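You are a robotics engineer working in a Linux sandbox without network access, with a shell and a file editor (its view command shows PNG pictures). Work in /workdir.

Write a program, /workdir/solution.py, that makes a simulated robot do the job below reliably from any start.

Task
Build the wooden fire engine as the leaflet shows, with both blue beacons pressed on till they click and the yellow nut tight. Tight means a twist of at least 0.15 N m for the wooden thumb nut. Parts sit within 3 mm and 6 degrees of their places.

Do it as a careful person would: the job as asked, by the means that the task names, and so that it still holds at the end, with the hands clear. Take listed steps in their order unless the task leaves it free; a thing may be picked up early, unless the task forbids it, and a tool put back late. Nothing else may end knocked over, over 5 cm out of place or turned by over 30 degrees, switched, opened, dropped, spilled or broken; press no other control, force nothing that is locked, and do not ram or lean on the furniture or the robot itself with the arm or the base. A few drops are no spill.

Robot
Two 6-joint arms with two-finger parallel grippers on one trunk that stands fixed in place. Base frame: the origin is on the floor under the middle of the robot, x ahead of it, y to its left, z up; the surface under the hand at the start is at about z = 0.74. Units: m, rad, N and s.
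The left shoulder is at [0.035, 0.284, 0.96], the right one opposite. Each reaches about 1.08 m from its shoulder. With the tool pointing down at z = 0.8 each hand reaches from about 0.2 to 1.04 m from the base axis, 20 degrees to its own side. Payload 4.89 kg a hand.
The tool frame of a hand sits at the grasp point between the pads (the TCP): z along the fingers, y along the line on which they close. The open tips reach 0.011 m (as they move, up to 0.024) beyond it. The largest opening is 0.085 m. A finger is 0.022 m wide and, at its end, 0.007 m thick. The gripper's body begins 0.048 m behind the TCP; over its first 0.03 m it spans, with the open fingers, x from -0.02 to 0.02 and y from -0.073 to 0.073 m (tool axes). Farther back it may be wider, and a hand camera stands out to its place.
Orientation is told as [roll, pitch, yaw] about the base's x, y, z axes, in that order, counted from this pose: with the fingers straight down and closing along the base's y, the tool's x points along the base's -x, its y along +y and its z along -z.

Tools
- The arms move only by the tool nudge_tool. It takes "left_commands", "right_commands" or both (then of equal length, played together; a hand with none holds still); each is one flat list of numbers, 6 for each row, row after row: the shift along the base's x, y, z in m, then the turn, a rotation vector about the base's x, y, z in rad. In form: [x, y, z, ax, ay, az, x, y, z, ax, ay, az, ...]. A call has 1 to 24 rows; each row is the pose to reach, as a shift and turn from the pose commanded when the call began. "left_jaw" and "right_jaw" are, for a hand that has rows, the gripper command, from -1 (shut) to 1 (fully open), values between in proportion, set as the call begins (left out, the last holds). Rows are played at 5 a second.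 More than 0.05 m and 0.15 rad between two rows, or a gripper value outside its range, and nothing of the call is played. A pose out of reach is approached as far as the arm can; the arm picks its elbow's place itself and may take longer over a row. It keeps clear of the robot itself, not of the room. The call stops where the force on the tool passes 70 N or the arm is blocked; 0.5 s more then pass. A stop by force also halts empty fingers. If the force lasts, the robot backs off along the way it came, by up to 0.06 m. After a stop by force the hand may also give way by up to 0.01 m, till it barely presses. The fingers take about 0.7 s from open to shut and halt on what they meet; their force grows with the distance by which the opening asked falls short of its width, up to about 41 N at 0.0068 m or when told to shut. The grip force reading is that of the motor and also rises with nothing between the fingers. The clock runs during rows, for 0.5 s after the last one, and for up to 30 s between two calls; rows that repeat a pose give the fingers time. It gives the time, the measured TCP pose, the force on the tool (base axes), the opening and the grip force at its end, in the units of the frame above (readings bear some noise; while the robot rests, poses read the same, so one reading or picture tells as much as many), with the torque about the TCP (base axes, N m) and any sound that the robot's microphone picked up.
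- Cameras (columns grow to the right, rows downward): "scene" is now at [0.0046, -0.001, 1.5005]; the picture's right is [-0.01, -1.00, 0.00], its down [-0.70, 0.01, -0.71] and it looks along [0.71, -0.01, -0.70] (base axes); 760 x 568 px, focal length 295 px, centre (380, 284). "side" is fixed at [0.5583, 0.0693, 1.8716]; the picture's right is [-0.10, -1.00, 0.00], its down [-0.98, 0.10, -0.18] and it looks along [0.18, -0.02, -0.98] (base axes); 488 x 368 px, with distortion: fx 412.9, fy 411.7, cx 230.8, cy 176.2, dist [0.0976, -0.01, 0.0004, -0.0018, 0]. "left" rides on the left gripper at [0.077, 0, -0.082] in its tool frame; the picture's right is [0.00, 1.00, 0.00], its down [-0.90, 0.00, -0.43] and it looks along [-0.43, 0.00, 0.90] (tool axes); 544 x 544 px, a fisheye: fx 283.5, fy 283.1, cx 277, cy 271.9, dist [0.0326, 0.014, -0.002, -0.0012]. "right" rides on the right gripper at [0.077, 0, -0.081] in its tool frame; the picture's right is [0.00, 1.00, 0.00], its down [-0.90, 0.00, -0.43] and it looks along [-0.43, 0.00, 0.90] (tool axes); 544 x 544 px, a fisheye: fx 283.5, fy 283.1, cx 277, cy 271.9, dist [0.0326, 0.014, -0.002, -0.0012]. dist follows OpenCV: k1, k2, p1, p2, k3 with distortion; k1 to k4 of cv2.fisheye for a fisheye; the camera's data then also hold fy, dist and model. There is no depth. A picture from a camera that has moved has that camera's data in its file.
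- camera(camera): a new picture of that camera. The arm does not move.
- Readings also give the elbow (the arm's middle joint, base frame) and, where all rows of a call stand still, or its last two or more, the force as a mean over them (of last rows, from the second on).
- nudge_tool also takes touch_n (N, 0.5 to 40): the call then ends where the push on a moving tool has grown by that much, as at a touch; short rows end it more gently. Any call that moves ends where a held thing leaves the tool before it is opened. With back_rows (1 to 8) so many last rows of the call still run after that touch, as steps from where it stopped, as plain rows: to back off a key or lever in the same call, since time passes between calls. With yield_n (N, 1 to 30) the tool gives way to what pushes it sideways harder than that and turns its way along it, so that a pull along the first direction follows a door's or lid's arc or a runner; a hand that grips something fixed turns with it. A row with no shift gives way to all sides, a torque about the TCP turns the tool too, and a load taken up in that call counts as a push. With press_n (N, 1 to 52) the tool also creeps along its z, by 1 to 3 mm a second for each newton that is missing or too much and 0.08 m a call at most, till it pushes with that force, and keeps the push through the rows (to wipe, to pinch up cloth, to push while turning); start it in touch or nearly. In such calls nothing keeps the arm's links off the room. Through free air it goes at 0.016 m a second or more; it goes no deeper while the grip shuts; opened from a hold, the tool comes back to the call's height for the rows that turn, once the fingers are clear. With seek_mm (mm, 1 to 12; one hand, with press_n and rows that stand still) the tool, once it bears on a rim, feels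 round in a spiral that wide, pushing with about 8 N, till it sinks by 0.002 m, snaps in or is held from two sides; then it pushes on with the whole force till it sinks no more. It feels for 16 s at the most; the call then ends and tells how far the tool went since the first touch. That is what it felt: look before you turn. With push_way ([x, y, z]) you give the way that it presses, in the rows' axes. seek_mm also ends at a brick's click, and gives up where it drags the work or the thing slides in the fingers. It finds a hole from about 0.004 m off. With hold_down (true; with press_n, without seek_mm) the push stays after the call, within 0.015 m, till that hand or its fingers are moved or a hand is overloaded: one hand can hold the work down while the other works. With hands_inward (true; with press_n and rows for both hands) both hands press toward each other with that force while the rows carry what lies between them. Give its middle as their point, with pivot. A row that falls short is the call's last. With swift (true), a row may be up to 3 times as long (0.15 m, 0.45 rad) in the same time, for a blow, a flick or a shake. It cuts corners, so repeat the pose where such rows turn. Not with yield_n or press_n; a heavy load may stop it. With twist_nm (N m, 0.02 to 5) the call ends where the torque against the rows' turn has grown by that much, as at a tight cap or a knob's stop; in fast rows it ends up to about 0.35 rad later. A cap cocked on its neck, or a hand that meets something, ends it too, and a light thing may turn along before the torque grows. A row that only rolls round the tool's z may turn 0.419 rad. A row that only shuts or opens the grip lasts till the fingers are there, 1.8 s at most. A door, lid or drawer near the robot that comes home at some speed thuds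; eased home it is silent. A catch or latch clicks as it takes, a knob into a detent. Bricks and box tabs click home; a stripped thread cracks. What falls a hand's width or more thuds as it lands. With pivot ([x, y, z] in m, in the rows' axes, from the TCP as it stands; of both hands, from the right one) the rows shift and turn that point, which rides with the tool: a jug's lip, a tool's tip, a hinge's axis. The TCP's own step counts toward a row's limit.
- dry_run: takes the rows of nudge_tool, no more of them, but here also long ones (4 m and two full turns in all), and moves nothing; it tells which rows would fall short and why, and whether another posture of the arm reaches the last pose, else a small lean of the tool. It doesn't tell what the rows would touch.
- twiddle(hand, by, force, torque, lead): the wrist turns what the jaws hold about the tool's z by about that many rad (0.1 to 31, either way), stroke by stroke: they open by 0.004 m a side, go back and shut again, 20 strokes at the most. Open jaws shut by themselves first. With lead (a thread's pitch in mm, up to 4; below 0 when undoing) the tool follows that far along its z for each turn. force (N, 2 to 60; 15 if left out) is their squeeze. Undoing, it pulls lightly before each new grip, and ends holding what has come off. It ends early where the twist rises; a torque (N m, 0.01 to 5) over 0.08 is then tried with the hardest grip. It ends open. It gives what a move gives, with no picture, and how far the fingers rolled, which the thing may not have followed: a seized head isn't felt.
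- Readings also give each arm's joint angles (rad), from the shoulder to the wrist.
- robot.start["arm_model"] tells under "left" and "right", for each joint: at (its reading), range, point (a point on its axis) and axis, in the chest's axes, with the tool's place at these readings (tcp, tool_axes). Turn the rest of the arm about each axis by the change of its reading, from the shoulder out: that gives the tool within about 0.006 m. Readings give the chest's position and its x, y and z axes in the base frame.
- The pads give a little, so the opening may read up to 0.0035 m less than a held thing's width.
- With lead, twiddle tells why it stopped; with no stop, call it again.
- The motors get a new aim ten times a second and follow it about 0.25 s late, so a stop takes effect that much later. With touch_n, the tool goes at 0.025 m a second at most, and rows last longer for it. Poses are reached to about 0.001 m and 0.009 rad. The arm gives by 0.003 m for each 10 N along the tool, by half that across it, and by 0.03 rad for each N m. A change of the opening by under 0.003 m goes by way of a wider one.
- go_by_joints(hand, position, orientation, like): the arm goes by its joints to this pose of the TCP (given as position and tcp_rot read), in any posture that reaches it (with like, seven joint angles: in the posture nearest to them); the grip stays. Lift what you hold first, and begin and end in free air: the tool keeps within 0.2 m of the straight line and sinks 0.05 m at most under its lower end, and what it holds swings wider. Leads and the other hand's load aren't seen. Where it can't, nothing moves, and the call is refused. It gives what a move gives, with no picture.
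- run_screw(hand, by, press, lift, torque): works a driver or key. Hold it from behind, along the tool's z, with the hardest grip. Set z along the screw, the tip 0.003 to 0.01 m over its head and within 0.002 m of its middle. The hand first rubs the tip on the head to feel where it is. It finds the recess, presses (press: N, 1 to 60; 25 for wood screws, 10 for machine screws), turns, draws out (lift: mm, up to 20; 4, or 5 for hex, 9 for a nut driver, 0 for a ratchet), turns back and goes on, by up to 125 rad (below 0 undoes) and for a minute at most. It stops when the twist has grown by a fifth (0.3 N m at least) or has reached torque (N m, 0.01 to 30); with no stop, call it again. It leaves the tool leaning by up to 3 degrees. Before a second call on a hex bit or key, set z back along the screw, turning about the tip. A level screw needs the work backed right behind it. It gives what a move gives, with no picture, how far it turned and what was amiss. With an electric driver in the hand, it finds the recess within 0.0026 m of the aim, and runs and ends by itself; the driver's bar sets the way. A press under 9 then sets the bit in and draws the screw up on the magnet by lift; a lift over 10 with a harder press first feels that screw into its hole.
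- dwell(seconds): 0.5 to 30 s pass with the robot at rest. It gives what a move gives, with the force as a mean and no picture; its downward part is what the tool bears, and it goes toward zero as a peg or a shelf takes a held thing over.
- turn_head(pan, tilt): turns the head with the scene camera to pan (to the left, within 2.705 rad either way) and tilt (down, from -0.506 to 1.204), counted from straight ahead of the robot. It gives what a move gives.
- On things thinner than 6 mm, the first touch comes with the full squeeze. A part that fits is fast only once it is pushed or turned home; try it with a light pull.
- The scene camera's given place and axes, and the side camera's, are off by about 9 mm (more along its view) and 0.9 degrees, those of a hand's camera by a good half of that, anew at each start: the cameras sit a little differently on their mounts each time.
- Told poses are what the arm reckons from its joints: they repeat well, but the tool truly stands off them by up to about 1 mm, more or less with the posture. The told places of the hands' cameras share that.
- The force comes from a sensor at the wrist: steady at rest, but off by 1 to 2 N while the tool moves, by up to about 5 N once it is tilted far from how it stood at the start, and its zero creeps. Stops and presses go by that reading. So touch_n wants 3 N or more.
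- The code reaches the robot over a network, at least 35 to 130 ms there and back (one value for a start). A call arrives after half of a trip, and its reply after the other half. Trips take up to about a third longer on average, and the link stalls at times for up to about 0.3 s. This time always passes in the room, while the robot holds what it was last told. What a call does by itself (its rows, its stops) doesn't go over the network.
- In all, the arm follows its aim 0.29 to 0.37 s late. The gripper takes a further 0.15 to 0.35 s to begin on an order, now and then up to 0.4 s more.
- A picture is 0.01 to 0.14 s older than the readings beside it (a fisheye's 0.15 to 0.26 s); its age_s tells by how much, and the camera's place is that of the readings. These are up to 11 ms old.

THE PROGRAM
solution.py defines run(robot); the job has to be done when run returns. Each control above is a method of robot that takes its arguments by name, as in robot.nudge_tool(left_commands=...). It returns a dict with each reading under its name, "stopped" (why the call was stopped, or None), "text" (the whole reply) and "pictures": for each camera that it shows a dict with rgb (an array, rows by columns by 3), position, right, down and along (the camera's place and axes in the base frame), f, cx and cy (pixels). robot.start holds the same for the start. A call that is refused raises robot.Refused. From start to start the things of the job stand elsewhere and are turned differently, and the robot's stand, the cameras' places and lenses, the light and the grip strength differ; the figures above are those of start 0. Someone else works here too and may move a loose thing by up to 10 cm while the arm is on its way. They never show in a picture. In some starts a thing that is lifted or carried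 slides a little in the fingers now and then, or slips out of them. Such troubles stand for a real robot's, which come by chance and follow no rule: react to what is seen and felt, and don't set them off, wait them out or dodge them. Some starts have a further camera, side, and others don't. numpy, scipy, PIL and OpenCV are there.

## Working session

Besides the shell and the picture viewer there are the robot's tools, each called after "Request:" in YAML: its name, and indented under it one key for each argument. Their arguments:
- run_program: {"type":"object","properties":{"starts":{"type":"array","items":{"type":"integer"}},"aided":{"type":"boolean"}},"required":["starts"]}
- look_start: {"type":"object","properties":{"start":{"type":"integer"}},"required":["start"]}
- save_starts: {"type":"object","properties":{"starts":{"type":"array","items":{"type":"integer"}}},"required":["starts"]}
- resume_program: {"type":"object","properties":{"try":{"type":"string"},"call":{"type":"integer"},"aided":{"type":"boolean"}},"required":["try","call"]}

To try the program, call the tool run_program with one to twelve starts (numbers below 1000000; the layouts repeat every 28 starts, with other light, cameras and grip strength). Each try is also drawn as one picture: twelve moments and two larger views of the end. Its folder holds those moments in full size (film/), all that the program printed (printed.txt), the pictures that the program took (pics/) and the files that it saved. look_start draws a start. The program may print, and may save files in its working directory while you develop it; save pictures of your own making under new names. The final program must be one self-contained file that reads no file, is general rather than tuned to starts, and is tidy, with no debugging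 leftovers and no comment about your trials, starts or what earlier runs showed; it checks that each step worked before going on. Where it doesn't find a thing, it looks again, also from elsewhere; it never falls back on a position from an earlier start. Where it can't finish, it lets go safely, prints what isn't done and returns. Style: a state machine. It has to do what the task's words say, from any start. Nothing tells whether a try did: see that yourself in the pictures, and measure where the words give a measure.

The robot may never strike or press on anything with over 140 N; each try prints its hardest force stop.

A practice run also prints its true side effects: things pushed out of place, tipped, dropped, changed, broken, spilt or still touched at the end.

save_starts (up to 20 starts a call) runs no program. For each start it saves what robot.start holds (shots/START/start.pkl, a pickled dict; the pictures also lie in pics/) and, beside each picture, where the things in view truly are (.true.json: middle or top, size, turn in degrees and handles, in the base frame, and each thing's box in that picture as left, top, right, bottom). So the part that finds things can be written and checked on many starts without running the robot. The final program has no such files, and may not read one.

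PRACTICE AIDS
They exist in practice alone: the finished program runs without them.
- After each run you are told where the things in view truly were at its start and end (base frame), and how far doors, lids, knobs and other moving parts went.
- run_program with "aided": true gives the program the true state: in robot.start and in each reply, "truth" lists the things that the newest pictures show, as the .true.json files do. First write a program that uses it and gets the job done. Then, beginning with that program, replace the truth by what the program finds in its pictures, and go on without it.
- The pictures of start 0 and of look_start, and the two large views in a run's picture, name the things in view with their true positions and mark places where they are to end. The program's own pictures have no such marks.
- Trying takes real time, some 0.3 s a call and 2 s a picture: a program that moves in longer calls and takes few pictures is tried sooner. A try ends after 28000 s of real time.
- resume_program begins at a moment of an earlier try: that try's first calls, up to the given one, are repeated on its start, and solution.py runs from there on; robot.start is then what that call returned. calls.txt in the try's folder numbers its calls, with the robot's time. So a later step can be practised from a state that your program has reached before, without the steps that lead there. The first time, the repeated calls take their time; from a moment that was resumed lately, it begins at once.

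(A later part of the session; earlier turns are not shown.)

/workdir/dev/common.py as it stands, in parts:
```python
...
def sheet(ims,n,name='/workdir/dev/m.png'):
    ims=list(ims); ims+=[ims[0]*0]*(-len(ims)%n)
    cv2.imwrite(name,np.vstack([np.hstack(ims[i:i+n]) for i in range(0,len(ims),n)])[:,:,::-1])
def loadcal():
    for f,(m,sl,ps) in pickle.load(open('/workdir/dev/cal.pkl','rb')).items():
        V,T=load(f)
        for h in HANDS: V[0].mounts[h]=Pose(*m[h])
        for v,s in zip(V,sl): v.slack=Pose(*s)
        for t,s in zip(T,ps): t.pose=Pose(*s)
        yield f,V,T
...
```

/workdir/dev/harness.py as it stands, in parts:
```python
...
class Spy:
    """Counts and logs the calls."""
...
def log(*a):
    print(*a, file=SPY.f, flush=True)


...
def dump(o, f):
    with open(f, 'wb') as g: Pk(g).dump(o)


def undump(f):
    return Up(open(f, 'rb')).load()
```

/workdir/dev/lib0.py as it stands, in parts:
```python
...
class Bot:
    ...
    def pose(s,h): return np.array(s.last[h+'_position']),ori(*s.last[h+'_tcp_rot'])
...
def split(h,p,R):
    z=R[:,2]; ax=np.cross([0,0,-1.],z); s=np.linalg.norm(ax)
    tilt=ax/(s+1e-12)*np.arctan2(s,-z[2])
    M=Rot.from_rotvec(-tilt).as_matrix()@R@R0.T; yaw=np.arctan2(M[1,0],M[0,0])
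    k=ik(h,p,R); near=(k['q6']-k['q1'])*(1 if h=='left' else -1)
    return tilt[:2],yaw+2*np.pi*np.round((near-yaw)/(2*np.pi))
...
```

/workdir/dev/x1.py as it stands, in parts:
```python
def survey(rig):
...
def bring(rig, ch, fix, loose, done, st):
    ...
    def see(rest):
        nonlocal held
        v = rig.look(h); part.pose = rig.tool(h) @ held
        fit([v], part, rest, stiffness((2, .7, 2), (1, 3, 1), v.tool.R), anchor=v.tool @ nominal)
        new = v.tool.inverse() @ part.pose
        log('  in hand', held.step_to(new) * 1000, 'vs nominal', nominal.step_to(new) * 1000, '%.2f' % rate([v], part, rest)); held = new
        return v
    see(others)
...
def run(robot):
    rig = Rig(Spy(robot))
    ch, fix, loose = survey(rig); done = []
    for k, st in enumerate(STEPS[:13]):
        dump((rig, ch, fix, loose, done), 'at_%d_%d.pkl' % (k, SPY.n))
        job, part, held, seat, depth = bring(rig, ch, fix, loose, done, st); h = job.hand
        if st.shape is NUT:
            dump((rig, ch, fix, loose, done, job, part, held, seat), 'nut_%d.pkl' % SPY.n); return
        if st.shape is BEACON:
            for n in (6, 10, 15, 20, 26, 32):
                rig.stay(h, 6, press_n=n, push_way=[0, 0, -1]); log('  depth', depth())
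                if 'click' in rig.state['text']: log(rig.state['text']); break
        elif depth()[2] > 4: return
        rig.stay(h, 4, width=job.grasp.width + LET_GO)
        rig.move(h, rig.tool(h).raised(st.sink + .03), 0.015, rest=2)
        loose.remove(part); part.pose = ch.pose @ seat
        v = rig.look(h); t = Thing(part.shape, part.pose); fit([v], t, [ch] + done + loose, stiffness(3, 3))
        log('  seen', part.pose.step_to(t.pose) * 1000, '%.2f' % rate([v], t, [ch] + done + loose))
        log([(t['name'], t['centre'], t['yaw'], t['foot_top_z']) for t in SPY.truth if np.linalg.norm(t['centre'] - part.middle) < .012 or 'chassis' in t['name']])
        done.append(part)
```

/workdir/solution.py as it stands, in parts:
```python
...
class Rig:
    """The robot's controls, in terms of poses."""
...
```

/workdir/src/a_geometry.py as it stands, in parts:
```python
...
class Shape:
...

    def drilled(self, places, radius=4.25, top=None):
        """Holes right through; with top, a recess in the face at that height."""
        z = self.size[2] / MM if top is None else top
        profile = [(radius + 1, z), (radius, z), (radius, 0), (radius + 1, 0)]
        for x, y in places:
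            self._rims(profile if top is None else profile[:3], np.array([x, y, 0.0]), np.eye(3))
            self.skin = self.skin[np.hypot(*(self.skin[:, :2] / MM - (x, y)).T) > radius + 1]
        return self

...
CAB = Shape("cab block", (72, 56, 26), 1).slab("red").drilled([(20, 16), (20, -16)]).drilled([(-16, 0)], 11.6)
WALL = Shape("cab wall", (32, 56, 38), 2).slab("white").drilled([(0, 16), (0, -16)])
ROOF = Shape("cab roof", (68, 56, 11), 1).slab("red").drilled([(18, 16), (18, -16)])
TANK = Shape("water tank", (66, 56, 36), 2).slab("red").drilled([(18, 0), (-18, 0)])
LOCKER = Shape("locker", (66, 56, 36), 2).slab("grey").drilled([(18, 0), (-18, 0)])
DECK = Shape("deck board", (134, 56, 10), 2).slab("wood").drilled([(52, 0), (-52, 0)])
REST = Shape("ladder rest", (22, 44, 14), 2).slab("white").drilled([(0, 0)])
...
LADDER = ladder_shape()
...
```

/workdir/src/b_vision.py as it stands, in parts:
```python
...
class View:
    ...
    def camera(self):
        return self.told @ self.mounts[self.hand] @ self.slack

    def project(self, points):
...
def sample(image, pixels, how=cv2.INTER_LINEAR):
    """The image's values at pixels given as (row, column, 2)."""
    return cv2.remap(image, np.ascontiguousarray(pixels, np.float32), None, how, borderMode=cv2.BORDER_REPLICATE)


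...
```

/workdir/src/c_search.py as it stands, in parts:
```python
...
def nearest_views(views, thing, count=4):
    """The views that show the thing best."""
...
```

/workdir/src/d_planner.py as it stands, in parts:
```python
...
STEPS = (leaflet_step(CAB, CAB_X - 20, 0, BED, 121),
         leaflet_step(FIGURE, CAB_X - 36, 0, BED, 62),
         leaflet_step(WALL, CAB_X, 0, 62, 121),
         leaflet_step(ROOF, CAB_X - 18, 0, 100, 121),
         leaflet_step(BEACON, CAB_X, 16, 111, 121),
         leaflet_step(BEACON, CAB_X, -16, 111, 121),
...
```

```bash
cd /workdir; sed -n '42,200p' runs/007_start26/log.txt | cut -c1-260
```

```text
#42 camera right
#43 79.2 r rows15  [0.4998, -0.4997, 1.0799] [0.005, -0.002, -0.002] F [-0.2, 0.0, 0.5] T [-0.01, 0.0, -0.01] w 0.085 0.0  
===== cab block left 0.6641774655653192 lean 14.999999999999998
#44 105.4 l rows21 {'left_jaw': 1.0} [0.6749, 0.1367, 0.8263] [-0.003, 0.262, 0.267] F [0.2, 0.0, -0.1] T [-0.02, -0.01, 0.0] w 0.085 0.1  
#45 camera left
refit [ 0.86  0.64  0.24 -0.17  0.79 -1.37] 0.86487725762698 0.6373775199671997
#46 107.1 l rows4 {'left_jaw': 0.694} [0.6758, 0.1364, 0.8212] [0.007, 0.26, 0.277] F [-0.3, 0.1, -0.2] T [-0.02, -0.07, 0.02] w 0.0725 0.1  
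#47 110.3 l rows12 {'touch_n': 4} [0.6756, 0.1365, 0.7757] [-0.002, 0.263, 0.267] F [0.0, -0.1, -0.2] T [-0.01, -0.01, 0.01] w 0.0725 0.0  
#48 112.7 l rows5 {'left_jaw': -1.0} [0.6757, 0.1365, 0.7759] [-0.004, 0.262, 0.265] F [-0.1, 0.0, -0.4] T [-0.03, -0.02, 0.03] w 0.0562 23.7  
held-nominal [ 0.01  0.06  0.55 -3.47  0.96 -4.64]
#49 114.4 l rows5  [0.6755, 0.1363, 0.804] [0.007, 0.267, 0.269] F [0.0, 0.3, -1.5] T [-0.06, 0.01, 0.02] w 0.0562 23.7  
#50 camera left
  in hand [ 0.38  0.28 -0.73  1.81 10.77 -0.17] vs nominal [ 0.38  0.28 -0.18  1.81 11.73 -0.17] 0.84
#51 118.9 l rows18  [0.8663, 0.1413, 0.9011] [-0.002, 0.244, 1.572] F [-0.8, 0.4, -0.6] T [-0.04, -0.1, 0.04] w 0.0562 24.0  
#52 camera left
  in hand [ 0.53 -0.91  0.17 -6.39  0.85 -3.18] vs nominal [ 0.92 -0.63 -0.02 -4.57 12.57 -3.39] 0.78
  chassis [-0.23  0.12  0.12 -2.22 -1.33 -0.27] z 0.7401 err [-1.59  0.71 -1.17 -6.13 -2.04 -2.08]
#53 120.5 l rows3  [0.8645, 0.1421, 0.8999] [-0.002, 0.253, 1.573] F [-1.0, 0.1, -0.7] T [-0.02, -0.16, 0.05] w 0.0562 23.8  
#54 camera left
  in hand [ 0.27  0.26 -0.09 -0.38 -4.06  2.22] vs nominal [ 1.19 -0.37 -0.11 -4.95  8.51 -1.18] 0.77
  chassis [ 0.04 -0.49  0.02 -1.26 -0.09  0.13] z 0.7401 err [ 0.49  0.02 -0.27 -2.46 -1.94 -0.71]
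#55 123.6 l rows11 {'touch_n': 3} [0.8644, 0.1417, 0.8905] [-0.002, 0.253, 1.573] F [-0.9, 0.0, -0.9] T [-0.02, -0.12, 0.03] w 0.0562 23.7  
  entered [ 0.59 -0.68 79.87]
#56 129.2 l rows24 {'touch_n': 4} [0.8644, 0.142, 0.8425] [-0.002, 0.253, 1.573] F [-0.9, 0.4, -0.4] T [-0.06, -0.13, 0.03] w 0.0562 23.6  
#57 133.5 l rows20 {'touch_n': 4} [0.8645, 0.1421, 0.8115] [-0.002, 0.258, 1.573] F [-0.8, 0.2, 0.4] T [-0.08, -0.15, 0.04] w 0.0562 23.7 stopped in row 18 (left hand): the force on the tool changed by as much as was asked; the commanded pose now lies on the r
  depth [ 0.19 -0.49  0.89]
#58 134.6 l rows2  [0.8645, 0.1421, 0.8115] [-0.002, 0.258, 1.573] F [-0.9, 0.6, -0.1] T [-0.06, -0.14, 0.04] w 0.0562 23.7  
  depth [ 0.19 -0.49  0.89]
#59 camera left
  in hand [-0.54  0.01  0.42  1.63 -5.65  2.45] vs nominal [ 0.64 -0.36  0.31 -3.33  2.85  1.26] 0.83
  depth [-0.23 -0.49  0.35]
#60 136.5 l rows4 {'left_jaw': 0.506} [0.8645, 0.1421, 0.8115] [-0.002, 0.251, 1.573] F [-1.0, 0.2, -0.2] T [-0.06, -0.13, 0.03] w 0.0644 0.1  
#61 139.3 l rows10  [0.8643, 0.142, 0.9269] [-0.002, 0.251, 1.573] F [-0.9, 0.4, -1.0] T [-0.09, -0.12, 0.0] w 0.0644 0.1  
#62 camera left
  seen [-0.12  0.14 -0.1   3.51  3.35  0.26] 0.89
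[('fire engine chassis', [0.865, 0.03, 0.808], -90.0, [0.756, 0.861]), ('cab block', [0.865, 0.137, 0.789], -90.0, [0.776, 0.802])]
===== firefighter left 0.8356228647610262 lean 10.0
#63 146.2 l rows24 {'left_jaw': 1.0} [0.7671, 0.4233, 0.9261] [0.03, 0.138, -1.078] F [0.7, 0.3, 0.1] T [-0.05, 0.09, 0.02] w 0.085 0.1  
#64 148.2 l rows6 {'left_jaw': 1.0} [0.7595, 0.4474, 0.882] [-0.005, 0.178, -1.307] F [0.7, 0.6, 0.3] T [-0.09, 0.08, 0.06] w 0.085 0.0  
#65 camera left
refit [ 0.61 -0.36  0.04  0.01  0.16  0.  ] 0.6991970113507552 0.675550656773772
#66 150.6 l rows4 {'left_jaw': -0.106} [0.7593, 0.4474, 0.8759] [0.004, 0.176, -1.306] F [0.9, 0.2, 0.0] T [-0.02, 0.11, 0.05] w 0.0378 0.2  
#67 155.6 l rows21 {'touch_n': 4} [0.7595, 0.4476, 0.795] [0.004, 0.176, -1.306] F [1.0, 0.3, 0.3] T [-0.03, 0.14, 0.04] w 0.0378 0.0  
#68 158.0 l rows5 {'left_jaw': -1.0} [0.7595, 0.4476, 0.795] [0.004, 0.176, -1.306] F [0.6, -0.2, 0.4] T [0.03, 0.07, 0.03] w 0.0211 24.0  
held-nominal [-0.44 -0.16  0.06  3.77 -1.13  1.23]
#69 159.7 l rows5  [0.7593, 0.4479, 0.8244] [-0.007, 0.171, -1.307] F [0.7, 0.2, -0.2] T [-0.02, 0.1, 0.02] w 0.0211 23.8  
#70 camera left
  in hand [  0.4    0.92  -2.6   -3.41 -27.08  -0.71] vs nominal [ -0.04   0.92  -2.54  -3.41 -28.22  -0.7 ] 0.60
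#71 163.3 l rows13  [0.8649, 0.1523, 0.8583] [0.0, 0.197, -1.567] F [1.1, 0.0, 0.3] T [0.0, 0.15, 0.06] w 0.0211 23.4  
#72 camera left
  in hand [ 0.69  0.21  0.89 -3.05 13.39 -0.57] vs nominal [  0.65   1.13  -1.65  -6.47 -14.83  -1.21] 0.35
  chassis [ 0.36 -0.83  0.18 -1.09  3.46 -0.38] z 0.7403 err [ -0.09  -0.93  -0.31 -10.92  11.24  -2.29]
#73 164.8 l rows3  [0.8649, 0.1526, 0.8583] [-0.01, 0.189, -1.569] F [0.9, -0.1, 0.4] T [0.03, 0.11, 0.06] w 0.0211 23.6  
#74 camera left
  in hand [  0.24   0.05  -0.53   2.01 -10.61   0.36] vs nominal [  0.9    1.18  -2.18  -4.45 -25.44  -0.9 ] 0.34
  chassis [ 0.   -0.02  0.24 -0.79  1.33 -0.12] z 0.7405 err [ 0.44 -0.94 -0.71  6.92  0.75 -2.46]
#75 166.4 l rows3  [0.8649, 0.1514, 0.858] [-0.01, 0.197, -1.578] F [0.7, 0.0, 0.2] T [0.02, 0.09, 0.05] w 0.0211 23.6  
#76 camera left
  in hand [-0.27 -0.26  0.62  0.84 11.5   0.2 ] vs nominal [  0.63   0.92  -1.56  -3.61 -13.94  -0.68] 0.34
  chassis [-0.28  0.   -0.01  0.48  0.54  0.13] z 0.7405 err [  0.4   -0.02   0.28 -12.1    0.44   6.83]
#77 169.5 l rows11 {'touch_n': 3} [0.865, 0.1514, 0.8476] [-0.01, 0.197, -1.578] F [0.7, 0.1, 0.2] T [0.0, 0.08, 0.05] w 0.0211 23.8  
  entered [ 0.43  0.04 19.32]
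#78 172.2 l rows14 {'touch_n': 4} [0.8649, 0.1513, 0.8307] [-0.009, 0.197, -1.578] F [0.7, -0.1, 1.1] T [-0.03, 0.06, 0.04] w 0.0211 23.7 stopped in row 11 (left hand): the force on the tool changed by as much as was asked; the commanded pose now lies on the r
  depth [0.37 0.08 2.42]
#79 173.4 l rows2  [0.8648, 0.1514, 0.8307] [-0.01, 0.197, -1.578] F [0.7, 0.4, 0.4] T [-0.06, 0.06, 0.05] w 0.0211 23.4  
  depth [ 0.52 -0.02  2.42]
#80 camera left
  in hand [ 4.5  -0.36 -0.08 18.82 80.75  2.7 ] vs nominal [ 5.13  0.56 -1.65 15.2  66.82  2.03] 0.44
  depth [ 0.84 -4.41  3.4 ]
#81 175.5 l rows4 {'left_jaw': -0.294} [0.8648, 0.1514, 0.8307] [-0.01, 0.197, -1.578] F [0.8, 0.4, 0.2] T [-0.04, 0.08, 0.05] w 0.03 0.0  
#82 177.4 l rows6  [0.8646, 0.1514, 0.8864] [-0.01, 0.197, -1.578] F [1.1, -0.2, -0.5] T [0.06, 0.11, 0.04] w 0.03 0.0  
#83 camera left
  seen [  0.32   1.52   3.17  22.62 -16.47  -0.13] 0.65
[('fire engine chassis', [0.865, 0.029, 0.808], -90.0, [0.756, 0.861]), ('firefighter figure', [0.865, 0.152, 0.806], -166.0, [0.776, 0.837])]
===== cab wall left 0.03288517697378274 lean 10.0
#84 184.0 l rows24 {'left_jaw': 1.0} [0.9146, 0.3955, 0.8869] [-0.075, 0.071, 1.14] F [-0.6, 0.2, -0.4] T [-0.05, -0.1, 0.0] w 0.085 0.0  
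#85 186.8 l rows10 {'left_jaw': 1.0} [0.9278, 0.4592, 0.8407] [-0.005, 0.174, 1.845] F [-0.5, 0.7, -0.1] T [-0.1, -0.07, 0.02] w 0.085 0.1  
#86 camera left
refit [-0.05 -0.53 -0.05  0.23  0.03  0.25] 0.8398244479904801 0.8397796600620262
#87 188.5 l rows4 {'left_jaw': 0.694} [0.9279, 0.4582, 0.836] [0.004, 0.173, 1.856] F [-0.1, 0.6, 0.0] T [-0.09, 0.01, 0.01] w 0.0725 0.2  
#88 192.2 l rows15 {'touch_n': 4} [0.9265, 0.4579, 0.7781] [0.0, 0.173, 1.848] F [-0.6, 0.1, 0.1] T [-0.01, -0.09, 0.03] w 0.0725 0.0  
#89 194.6 l rows5 {'left_jaw': -1.0} [0.9265, 0.4578, 0.778] [0.0, 0.173, 1.848] F [-0.3, 0.0, -0.1] T [0.0, -0.04, 0.01] w 0.0562 24.1  
held-nominal [-0.53 -1.08  0.33  0.74  1.3  -2.38]
#90 196.4 l rows5  [0.9276, 0.4593, 0.8078] [0.0, 0.173, 1.848] F [-0.6, 0.4, -1.2] T [-0.08, -0.09, 0.01] w 0.0562 23.9  
#91 camera left
  in hand [ 0.09 -0.74 -0.23  1.8   3.23  7.18] vs nominal [-0.43 -0.74  0.1   1.79  4.53  7.18] 0.65
#92 200.3 l rows15  [0.8659, 0.1196, 0.9038] [0.006, 0.178, 1.583] F [-0.5, 0.2, -0.7] T [-0.03, -0.07, 0.03] w 0.0562 23.7  
#93 camera left
  in hand [-0.07  0.08 -0.37 -5.04 -2.84 -8.62] vs nominal [-0.51 -0.65 -0.27 -3.24  1.7  -1.44] 0.27
  chassis [-0.03  0.72 -0.41  1.16 -2.62  0.35] z 0.7401 err [ -0.62   0.1   -1.5    2.8   -5.4  -10.15]
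#94 201.8 l rows3  [0.8648, 0.1196, 0.9018] [0.005, 0.178, 1.574] F [0.0, 0.3, -0.5] T [-0.06, 0.0, 0.01] w 0.0562 24.0  
#95 camera left
  in hand [-0.12  0.07 -0.14 -0.75 -0.55  0.26] vs nominal [-0.63 -0.59 -0.41 -3.99  1.14 -1.18] 0.28
  chassis [-0.2  -0.25  0.09  0.   -1.33  0.09] z 0.7402 err [ 0.23 -0.29  0.48  2.23 -6.45 -0.84]
#96 204.9 l rows11 {'touch_n': 3} [0.8651, 0.1199, 0.8921] [0.005, 0.178, 1.574] F [-0.4, 0.5, -0.6] T [-0.07, -0.07, 0.02] w 0.0562 23.9  
  entered [-0.46 -0.07 52.82]
#97 210.5 l rows24 {'touch_n': 4} [0.8647, 0.1197, 0.8444] [0.005, 0.178, 1.574] F [-0.2, 0.3, -0.6] T [-0.04, -0.02, 0.03] w 0.0562 23.6  
#98 212.3 l rows7 {'touch_n': 4} [0.8647, 0.1198, 0.84] [0.005, 0.177, 1.574] F [-0.5, 0.0, 1.1] T [0.01, -0.09, 0.0] w 0.0562 22.8 stopped in row 6 (left hand): the force on the tool changed by as much as was asked; the commanded pose now lies on the row's li
  depth [-0.52 -0.34  0.72]
#99 213.5 l rows2  [0.8647, 0.1198, 0.8401] [0.005, 0.178, 1.574] F [-0.3, 0.1, 0.1] T [-0.01, -0.09, -0.01] w 0.0562 23.7  
  depth [-0.49 -0.34  0.82]
#100 camera left
  in hand [ 0.18  0.05  0.08  4.25 -0.82  3.67] vs nominal [-0.45 -0.53 -0.33  0.26  0.32  2.49] 0.15
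  depth [-0.3  -0.39  0.78]
#101 215.6 l rows4 {'left_jaw': 0.506} [0.8647, 0.1198, 0.84] [0.005, 0.177, 1.574] F [-0.6, 0.2, -0.2] T [-0.04, -0.1, 0.02] w 0.0644 0.0  
#102 218.0 l rows8  [0.8645, 0.1193, 0.9291] [0.005, 0.177, 1.574] F [-1.0, 0.0, -0.8] T [-0.04, -0.16, 0.02] w 0.0644 0.0  
#103 camera left
  seen [ 0.09  0.02  0.05  0.88 -7.77  4.06] 0.89
[('fire engine chassis', [0.865, 0.029, 0.808], -90.0, [0.756, 0.861]), ('cab wall', [0.865, 0.117, 0.821], -90.0, [0.802, 0.84])]
===== cab roof left 0.2226951623516626 lean 10.0
#104 223.0 l rows18 {'left_jaw': 1.0} [0.9785, 0.3439, 0.8001] [-0.004, 0.173, 2.848] F [-0.2, 0.2, 0.1] T [-0.01, -0.02, 0.01] w 0.085 0.1  
#105 camera left
refit [-0.4  -0.82  0.12 -0.14 -0.38  0.5 ] 0.7671958046292763 0.7623264246266022
#106 224.7 l rows4 {'left_jaw': 0.694} [0.9786, 0.3418, 0.7954] [0.005, 0.174, 2.85] F [-0.3, 0.5, 0.2] T [-0.06, -0.03, 0.0] w 0.0725 0.1  
#107 227.1 l rows8 {'touch_n': 4} [0.9788, 0.3427, 0.7629] [-0.003, 0.171, 2.848] F [-0.4, 0.4, 0.3] T [-0.05, -0.04, 0.01] w 0.0725 0.0  
#108 229.2 l rows5 {'left_jaw': -1.0} [0.9788, 0.3428, 0.7632] [-0.003, 0.171, 2.848] F [-0.4, 0.4, 0.5] T [-0.02, -0.04, -0.01] w 0.0562 23.4  
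held-nominal [-0.02  0.61 -0.57 -3.41  3.64 -1.37]
#109 231.2 l rows6  [0.9785, 0.3425, 0.794] [0.004, 0.176, 2.85] F [-0.4, 0.5, -0.1] T [-0.04, -0.06, 0.01] w 0.0562 23.5  
#110 camera left
  in hand [ 0.1  -0.2   0.24  0.29  8.29  0.45] vs nominal [ 0.08 -0.2  -0.33  0.29 11.93  0.45] 0.72
#111 235.6 l rows17  [0.8657, 0.1381, 0.8883] [0.004, 0.166, 1.574] F [-0.3, 0.3, -0.5] T [-0.04, -0.04, 0.01] w 0.0562 23.8  
#112 camera left
  in hand [-0.83 -0.69 -0.84 -3.02 -6.1  -1.82] vs nominal [-0.75 -0.89 -1.17 -2.72  5.83 -1.39] 0.71
  chassis [ 0.3  -0.    0.1  -0.66 -1.12  0.42] z 0.7403 err [-0.86 -0.48 -0.55 -5.75 -5.4  -1.06]
#113 237.1 l rows3  [0.8646, 0.1379, 0.8879] [-0.007, 0.173, 1.574] F [-0.5, 0.4, -0.7] T [-0.05, -0.08, 0.02] w 0.0562 23.4  
#114 camera left
  in hand [-0.3   0.32 -0.07 -0.96  2.76  1.59] vs nominal [-1.05 -0.58 -1.24 -3.69  8.59  0.2 ] 0.71
  chassis [-0.25 -0.1   0.18  0.24 -0.08 -0.59] z 0.7405 err [ 0.12 -0.55  0.02  4.22  4.71 -1.78]
#115 239.5 l rows11 {'touch_n': 3} [0.8648, 0.1382, 0.8843] [-0.005, 0.175, 1.574] F [0.0, 0.5, 0.8] T [-0.06, -0.02, 0.01] w 0.0562 23.8 stopped in row 8 (left hand): the force on the tool changed by as much as was asked; the commanded pose now lies on the ro
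  depth [-0.75  0.01 21.38]
#116 240.7 l rows2  [0.8648, 0.1381, 0.8844] [-0.005, 0.174, 1.573] F [-0.3, 0.1, 0.7] T [0.0, -0.04, 0.03] w 0.0562 23.7  
  depth [-0.67  0.01 21.48]
#117 camera left
  in hand [ 0.04  0.2   0.3   2.13 -0.99 -0.3 ] vs nominal [-1.01 -0.38 -0.93 -1.56  7.6  -0.1 ] 0.71
  depth [-0.58 -0.19 21.19]
```

```bash
cd /workdir && grep -m1 "stopped in" runs/007_start26/log.txt | cut -c140-; ls runs/007_start26/pics | grep png | tail -22 | tr '\n' ' '; cat > dev/show.py <<'E'
import sys,cv2,numpy as np,glob
d=sys.argv[1]; ims=[]
crop=len(sys.argv)>3
for n in sys.argv[2].split(','):
    im=cv2.imread(glob.glob(f'/workdir/runs/{d}/pics/{int(n):03d}_*.png')[0])
    if crop: im=cv2.resize(im[170:490,115:435],(544,544),interpolation=cv2.INTER_CUBIC)
    cv2.putText(im,n,(5,25),0,0.9,(0,255,0),2); ims.append(im)
k=min(3,len(ims)); ims+=[ims[0]*0]*(-len(ims)%k)
cv2.imwrite('/workdir/dev/m.png',np.vstack([np.hstack(ims[i:i+k]) for i in range(0,len(ims),k)]))
E
python dev/show.py 007_start26 24,28,31,37,40,43 c
```

```text
topped in row 18 (left hand): the force on the tool changed by as much as was asked; the commanded pose now lies on the row's line, as far along as the tool got {'stopped in row 18 (left hand)': "the force on the tool changed by as much as was asked; the commanded pose now lies on the row's line, as far along as the tool got"}
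067_left.png 069_left.png 075_left.png 079_left.png 083_left.png 089_left.png 091_left.png 094_left.png 096_left.png 100_left.png 104_left.png 108_left.png 113_left.png 116_left.png 118_left.png 124_left.png 127_left.png 129_left.png 135_left.png 137_left.png 140_left.png 143_left.png Traceback (most recent call last):
  File "/workdir/dev/show.py", line 5, in <module>
    im=cv2.imread(glob.glob(f'/workdir/runs/{d}/pics/{int(n):03d}_*.png')[0])
                  ~~~~~~~~~~~~~~~~~~~~~~~~~~~~~~~~~~~~~~~~~~~~~~~~~~~~~~~^^^
IndexError: list index out of range
```

View /workdir/dev/m.png

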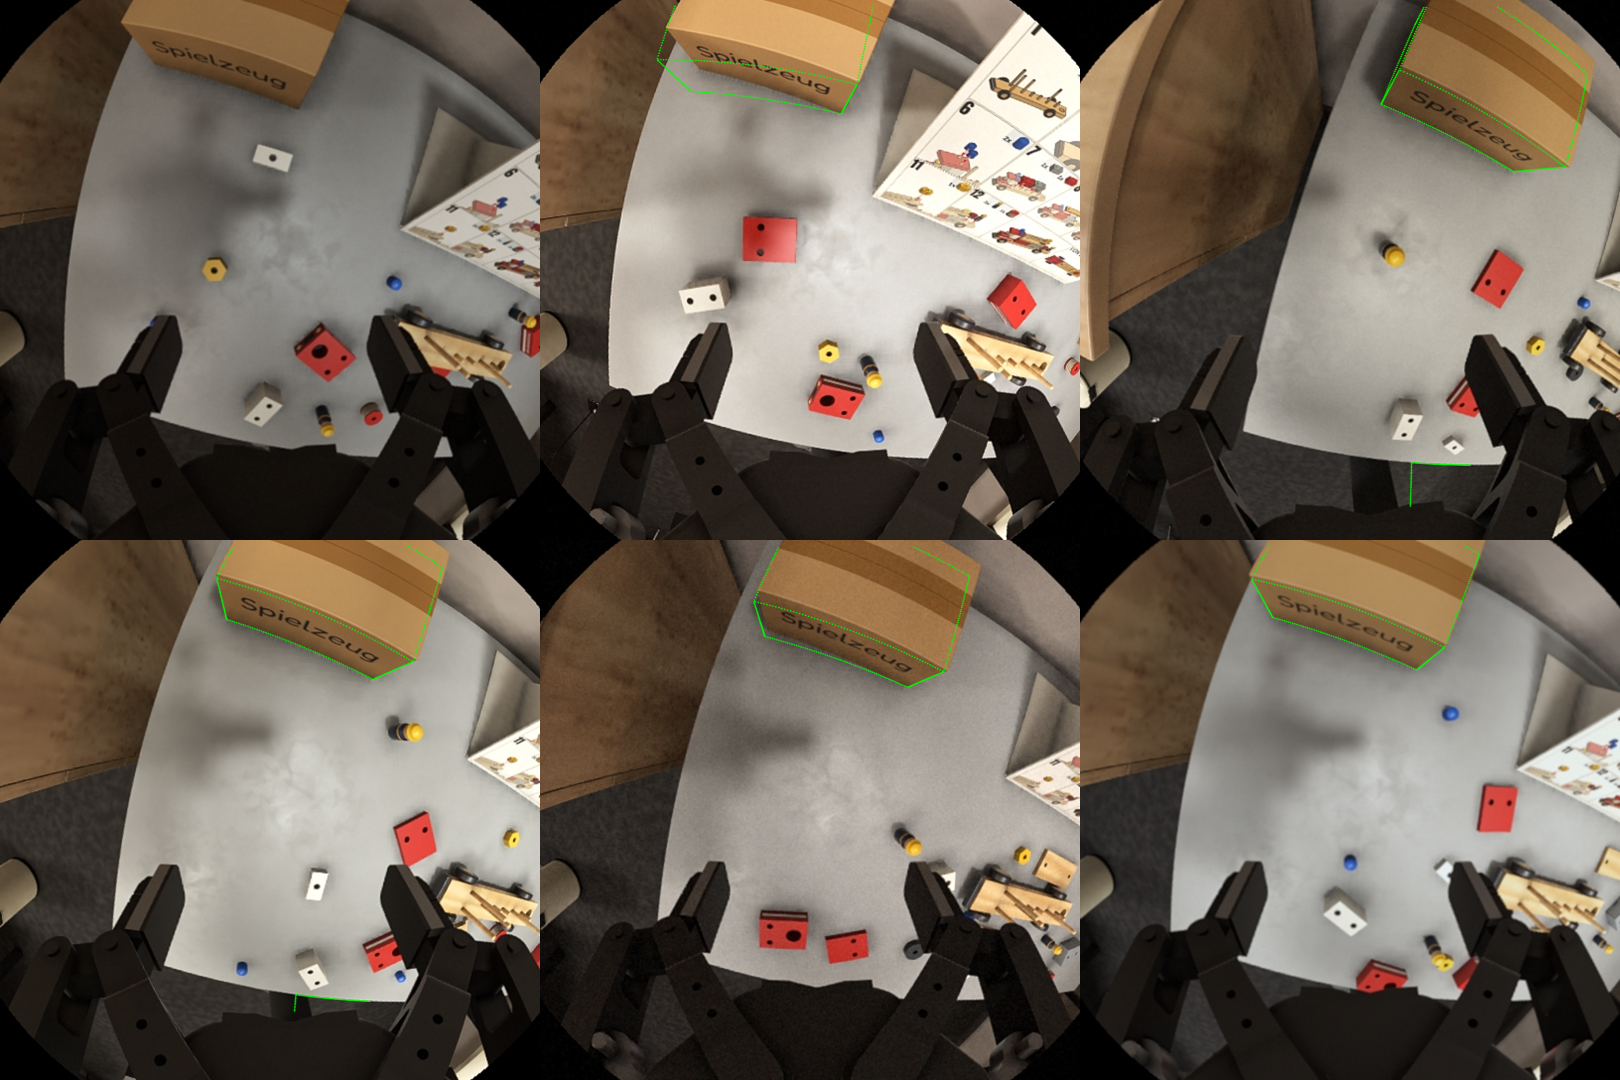

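```bash
cd /workdir && cat > dev/show.py <<'E'
import sys,cv2,numpy as np,glob,re
d=glob.glob('/workdir/runs/'+sys.argv[1])[0]; ims=[]
calls=re.findall(r'#(\d+) camera',open(d+'/log.txt').read())
files=sorted((f for f in glob.glob(d+'/pics/*.png') if '/000_' not in f),key=lambda f:int(f.split('/')[-1].split('_')[0]))
F=dict(zip(calls,files[-len(calls):]))
crop=len(sys.argv)>3
for n in sys.argv[2].split(','):
    im=cv2.imread(F[n])
    if crop: im=cv2.resize(im[170:490,115:435],(544,544),interpolation=cv2.INTER_CUBIC)
    cv2.putText(im,n,(5,25),0,0.9,(0,255,0),2); ims.append(im)
k=min(3,len(ims)); ims+=[ims[0]*0]*(-len(ims)%k)
cv2.imwrite('/workdir/dev/m.png',np.vstack([np.hstack(ims[i:i+k]) for i in range(0,len(ims),k)]))
E
python dev/show.py 007_start26 54,70,76,95,105,117 c; tail -2 runs/007_start26/calls.txt
```

```text
116 240.7 s nudge_tool
117 240.8 s camera
```

View /workdir/dev/m.png

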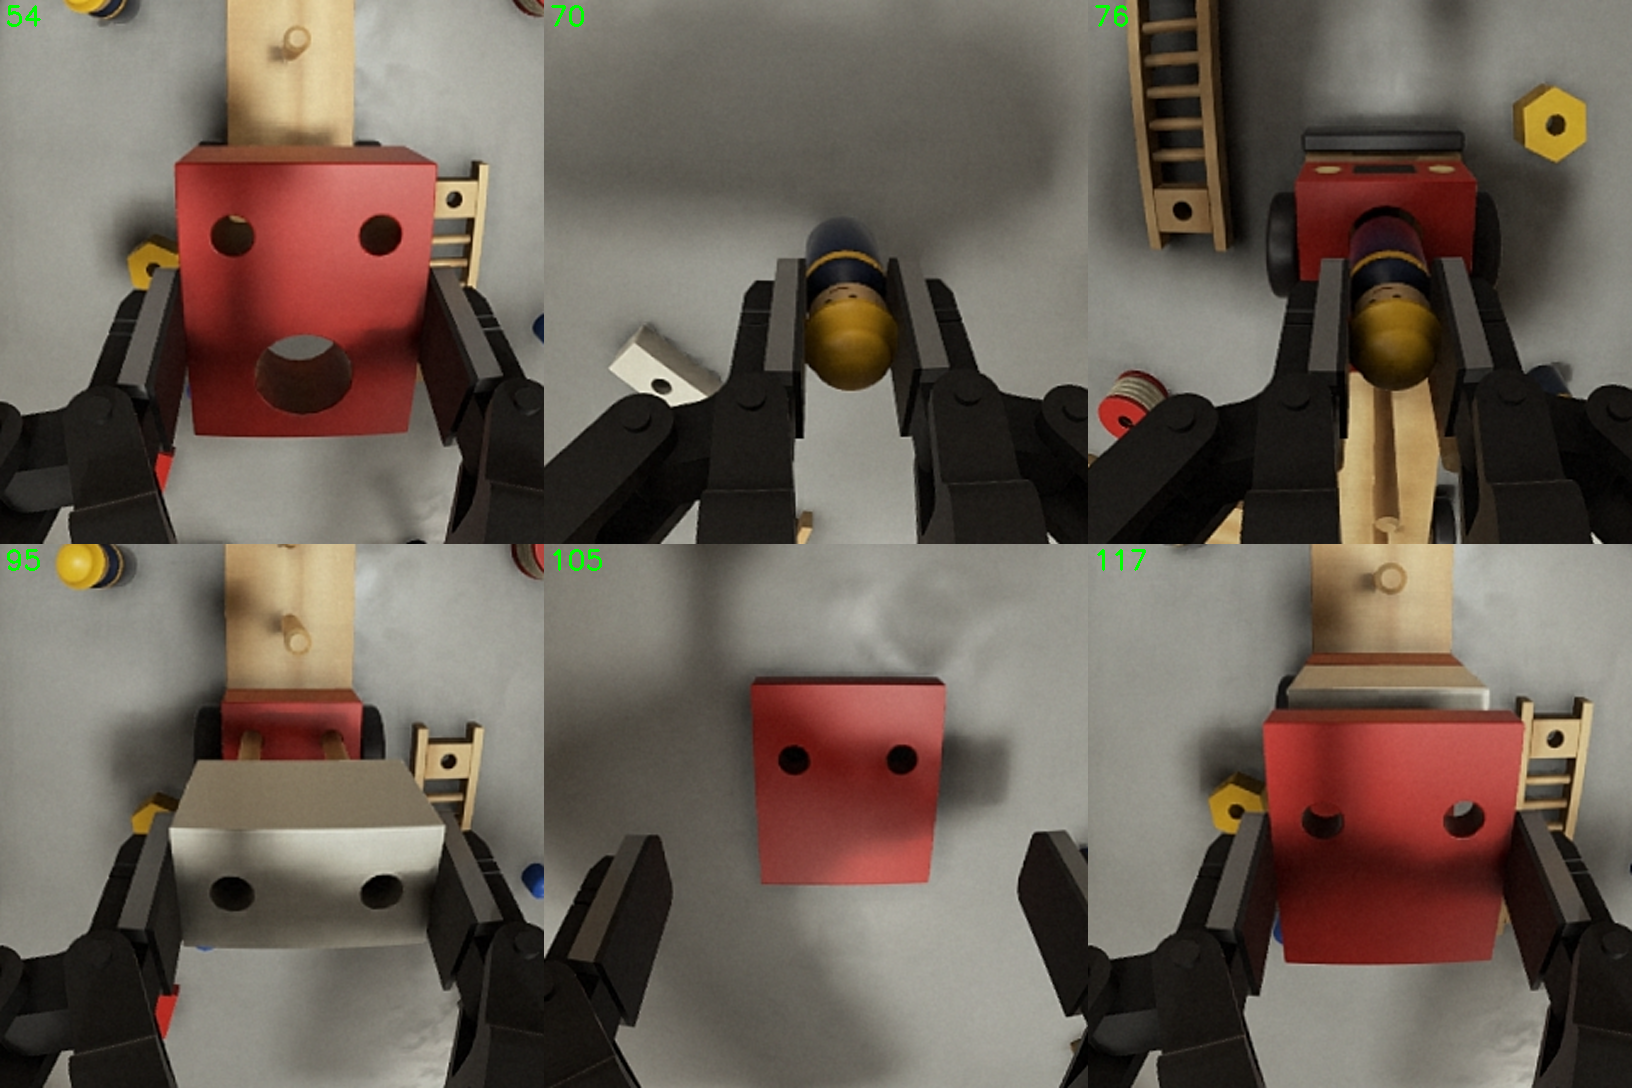

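```bash
cd /workdir && export OMP_NUM_THREADS=1 && cat > dev/t.py <<'E'
from common import *
acc={}
for f,V,T in loadcal():
    for t in T:
        if t.shape in (CAB,WALL,ROOF,TANK,LOCKER,DECK,REST,LADDER):
            g=np.stack(np.meshgrid(np.arange(-400,401)*.0002,np.arange(-170,171)*.0002),-1); g=np.dstack([g,np.full(g.shape[:2],t.shape.size[2])])
            for v in nearest_views(V,t,2):
                w=np.linalg.norm(v.camera.p-t.middle)**-4
                a=acc.setdefault(t.shape,[0,0]); a[0]+=w*sample(v.rgb,v.project(t.pose(g)),cv2.INTER_CUBIC).astype(float); a[1]+=w
ims=[]
for s,(a,w) in acc.items():
    im=(a/w).astype(np.float32); gr=im.sum(2); gx,gy=cv2.Sobel(gr,5,1,0),cv2.Sobel(gr,5,0,1); out=[]
    for r in (4.25,11.6)[:1+(s is CAB)]:
        n=int(r*5)+4; X,Y=np.meshgrid(np.arange(-n,n+1.),np.arange(-n,n+1.)); R=np.hypot(X,Y)+1e-9; k=np.exp(-.5*((R-r*5)/1.5)**2)
        sc=cv2.filter2D(gx,-1,k*X/R)+cv2.filter2D(gy,-1,k*Y/R)
        for _ in range(1 if r>5 or s is REST else 2):
            i,j=np.unravel_index(sc.argmax(),sc.shape); out.append((round(float(j-400)*.2,1),round(float(i-170)*.2,1))); cv2.circle(sc,(int(j),int(i)),50,0,-1)
    print(s.name,out); im=im.clip(0,255).astype(np.uint8)
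    for p in s.edges[np.abs(s.edges[:,2]-s.size[2])<1e-5]: cv2.circle(im,(int(round(p[0]*5000+400)),int(round(p[1]*5000+170))),1,(0,255,0),-1)
    ims.append(im)
sheet(ims,2)
E
python dev/t.py
```

```text
cab block [(20.0, -16.0), (20.0, 16.0), (-16.0, 0.0)]
cab wall [(0.0, 16.0), (0.0, -16.0)]
cab roof [(11.2, 16.0), (11.2, -16.2)]
water tank [(-18.0, 0.0), (18.0, 0.0)]
locker [(-18.0, 0.0), (18.0, 0.0)]
deck board [(-52.2, 0.0), (52.0, 0.0)]
ladder rest [(0.0, 0.0)]
ladder [(-52.0, 0.0), (52.2, 0.0)]
```

View /workdir/dev/m.png

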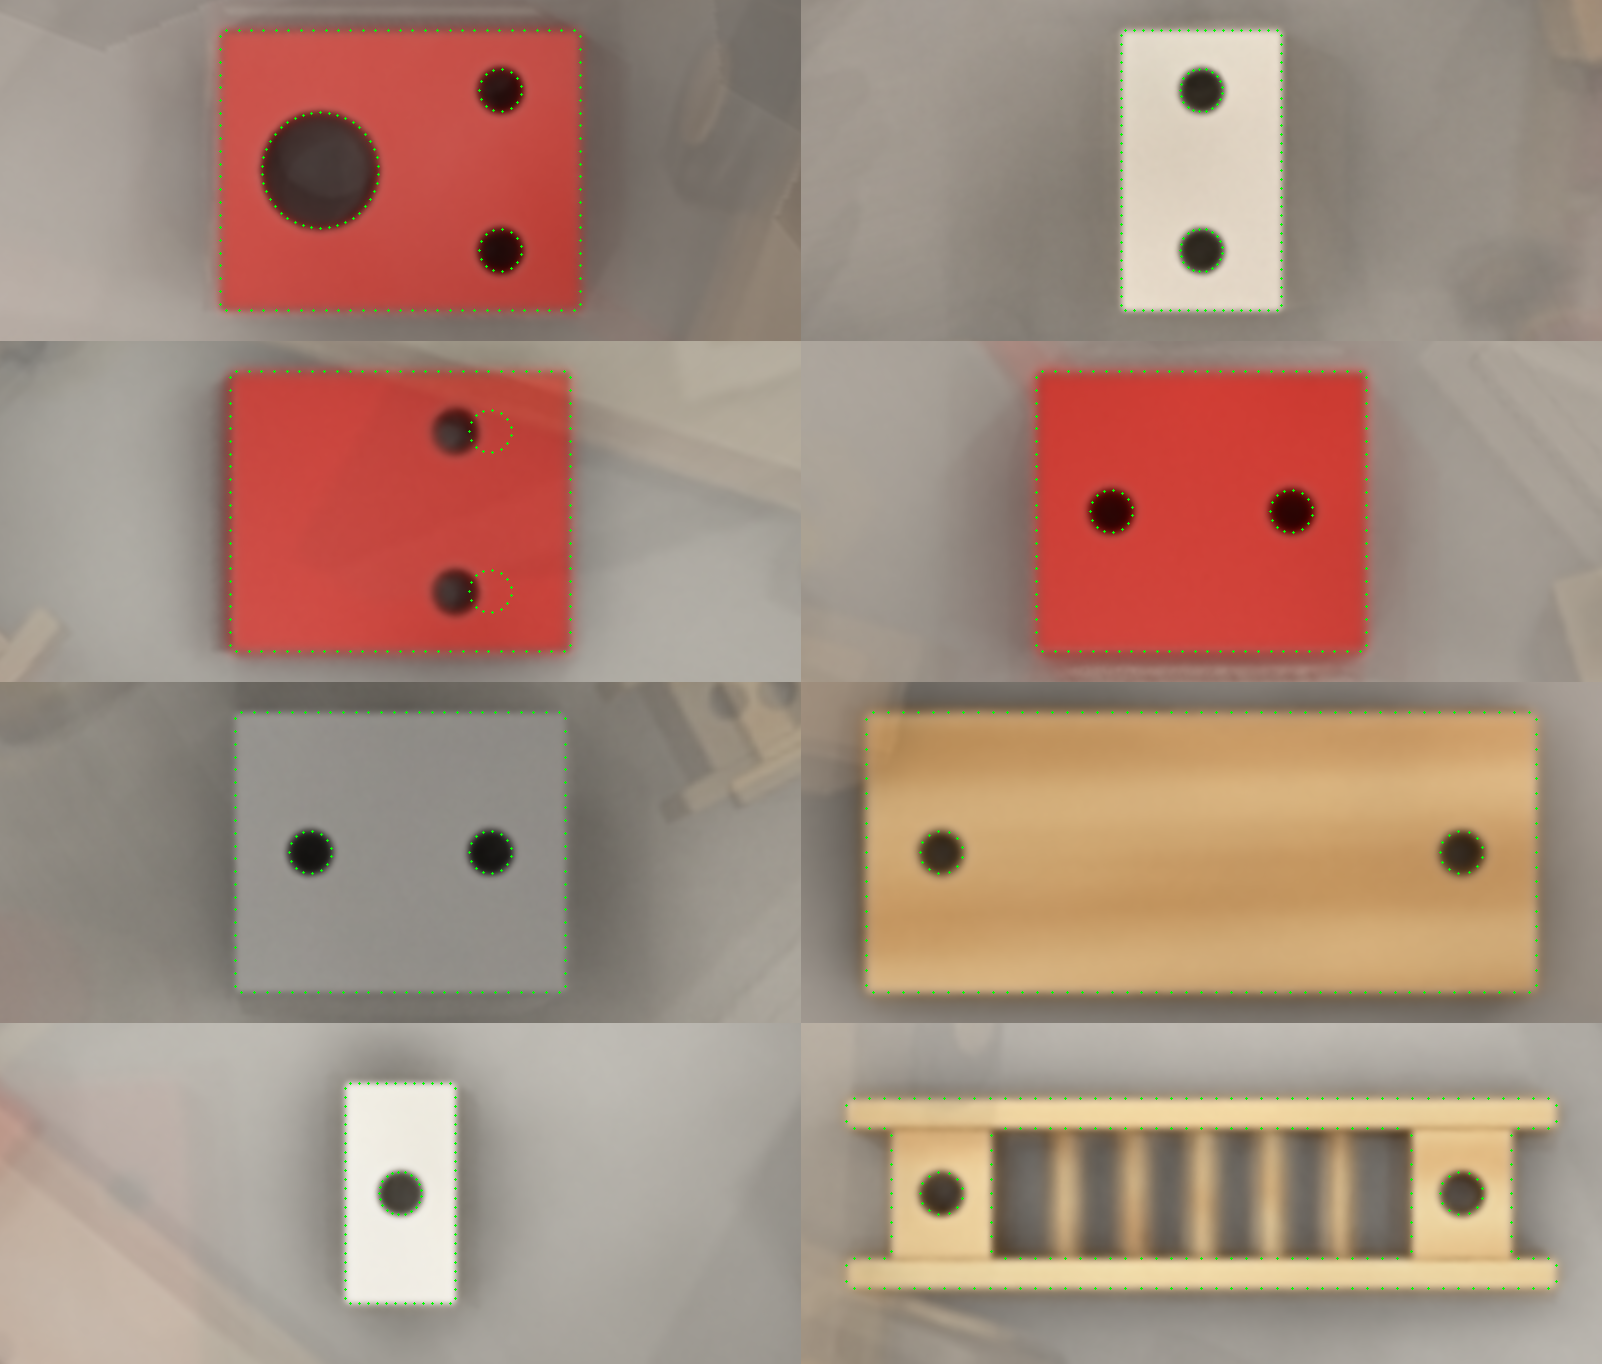

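```bash
cd /workdir && export OMP_NUM_THREADS=1 && sed -i 's/drilled(\[(18, 16), (18, -16)\])/drilled([(12, 16), (12, -16)])/; s/radius=4.25/radius=4.5/' src/a_geometry.py && sed -i 's/ROOF, CAB_X - 18/ROOF, CAB_X - 12/' src/d_planner.py && ls runs/007_start26/*.pkl && python - <<'E'
s=open('dev/x1.py').read()
s=s.replace('''    rig = Rig(Spy(robot))
    ch, fix, loose = survey(rig); done = []
    for k, st in enumerate(STEPS[:13]):
''','''    Spy(robot, 103)
    rig, ch, fix, loose, done = undump('/workdir/runs/007_start26/at_3_103.pkl')
    for k, st in list(enumerate(STEPS[:13]))[len(done):]:
''')
s=s.replace("; held = new\n","; held = new; keep(v, 'held', part, rest)\n")
s=s.replace("        done.append(part)","        keep(v, 'built', part, [ch] + done + loose); done.append(part)")
open('dev/x1.py','w').write(s)
open('dev/harness.py','a').write('''

def keep(view, tag, thing, others):
    import copy
    v = copy.copy(view); v.rgb = cv2.imencode('.png', view.rgb)[1]
    os.makedirs('views', exist_ok=True)
    dump((v, thing, others), 'views/%03d_%s_%s.pkl' % (SPY.n, tag, thing.shape.name.split()[-1]))
''')
E
cat src/[a-e]_*.py dev/harness.py dev/x1.py > solution.py && python -c "import solution"; df -h /workdir | tail -1
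```

```text
runs/007_start26/at_0_43.pkl
runs/007_start26/at_1_62.pkl
runs/007_start26/at_2_83.pkl
runs/007_start26/at_3_103.pkl
/dev/vda        252G  2.0G   80G   3% /
```

Request:
resume_program:
  try: "007_start26"
  call: 103
  aided: true

```text
start 26: the program ran to its end; ended at 241 s after 14 calls; force stops 0; side effects: fe roof is still touched; picture: runs/008_start26/film.png
truly, at the start (base frame, m): fire engine chassis middle [0.865, 0.03, 0.808], turned -90.0 degrees; cab block middle [0.672, 0.134, 0.753], turned -165.0 degrees; cab wall middle [0.928, 0.456, 0.759], turned -74.0 degrees; cab roof middle [0.98, 0.341, 0.745], turned -17.0 degrees; firefighter figure middle [0.759, 0.447, 0.77], turned -151.0 degrees; firefighter figure middle [0.952, 0.043, 0.77], turned 158.0 degrees; water tank block middle [0.996, -0.268, 0.758], turned -123.0 degrees; locker block middle [0.768, -0.417, 0.758], turned 30.0 degrees; deck board middle [0.726, -0.076, 0.745], turned -13.0 degrees; ladder rest middle [0.707, 0.355, 0.747], turned 61.0 degrees; turntable ring middle [0.706, -0.22, 0.747], turned 167.0 degrees; toy ladder middle [0.778, 0.198, 0.746], turned 90.0 degrees; hose reel middle [0.729, 0.029, 0.753], turned -171.0 degrees; blue beacon middle [0.915, 0.263, 0.75], turned -26.0 degrees; blue beacon middle [0.699, 0.234, 0.75], turned 153.0 degrees; wooden thumb nut middle [0.936, 0.184, 0.748], turned -54.0 degrees
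truly, at the end (base frame, m): fire engine chassis middle [0.865, 0.031, 0.808], turned -90.0 degrees; cab block middle [0.865, 0.138, 0.789], turned -90.0 degrees; cab wall middle [0.865, 0.118, 0.821], turned -90.0 degrees; cab roof middle [0.866, 0.129, 0.865], turned -90.0 degrees; firefighter figure middle [0.865, 0.154, 0.806], turned -166.0 degrees; firefighter figure middle [0.952, 0.043, 0.77], turned 158.0 degrees; water tank block middle [0.996, -0.268, 0.758], turned -123.0 degrees; locker block middle [0.768, -0.417, 0.758], turned 30.0 degrees; deck board middle [0.726, -0.076, 0.745], turned -13.0 degrees; ladder rest middle [0.707, 0.355, 0.747], turned 61.0 degrees; turntable ring middle [0.706, -0.22, 0.747], turned 167.0 degrees; toy ladder middle [0.778, 0.198, 0.746], turned 90.0 degrees; hose reel middle [0.729, 0.029, 0.753], turned -171.0 degrees; blue beacon middle [0.915, 0.263, 0.75], turned -26.0 degrees; blue beacon middle [0.699, 0.234, 0.75], turned 153.0 degrees; wooden thumb nut middle [0.936, 0.184, 0.748], turned -54.0 degrees
cab roof [-0.01  0.44 20.74] 117
```

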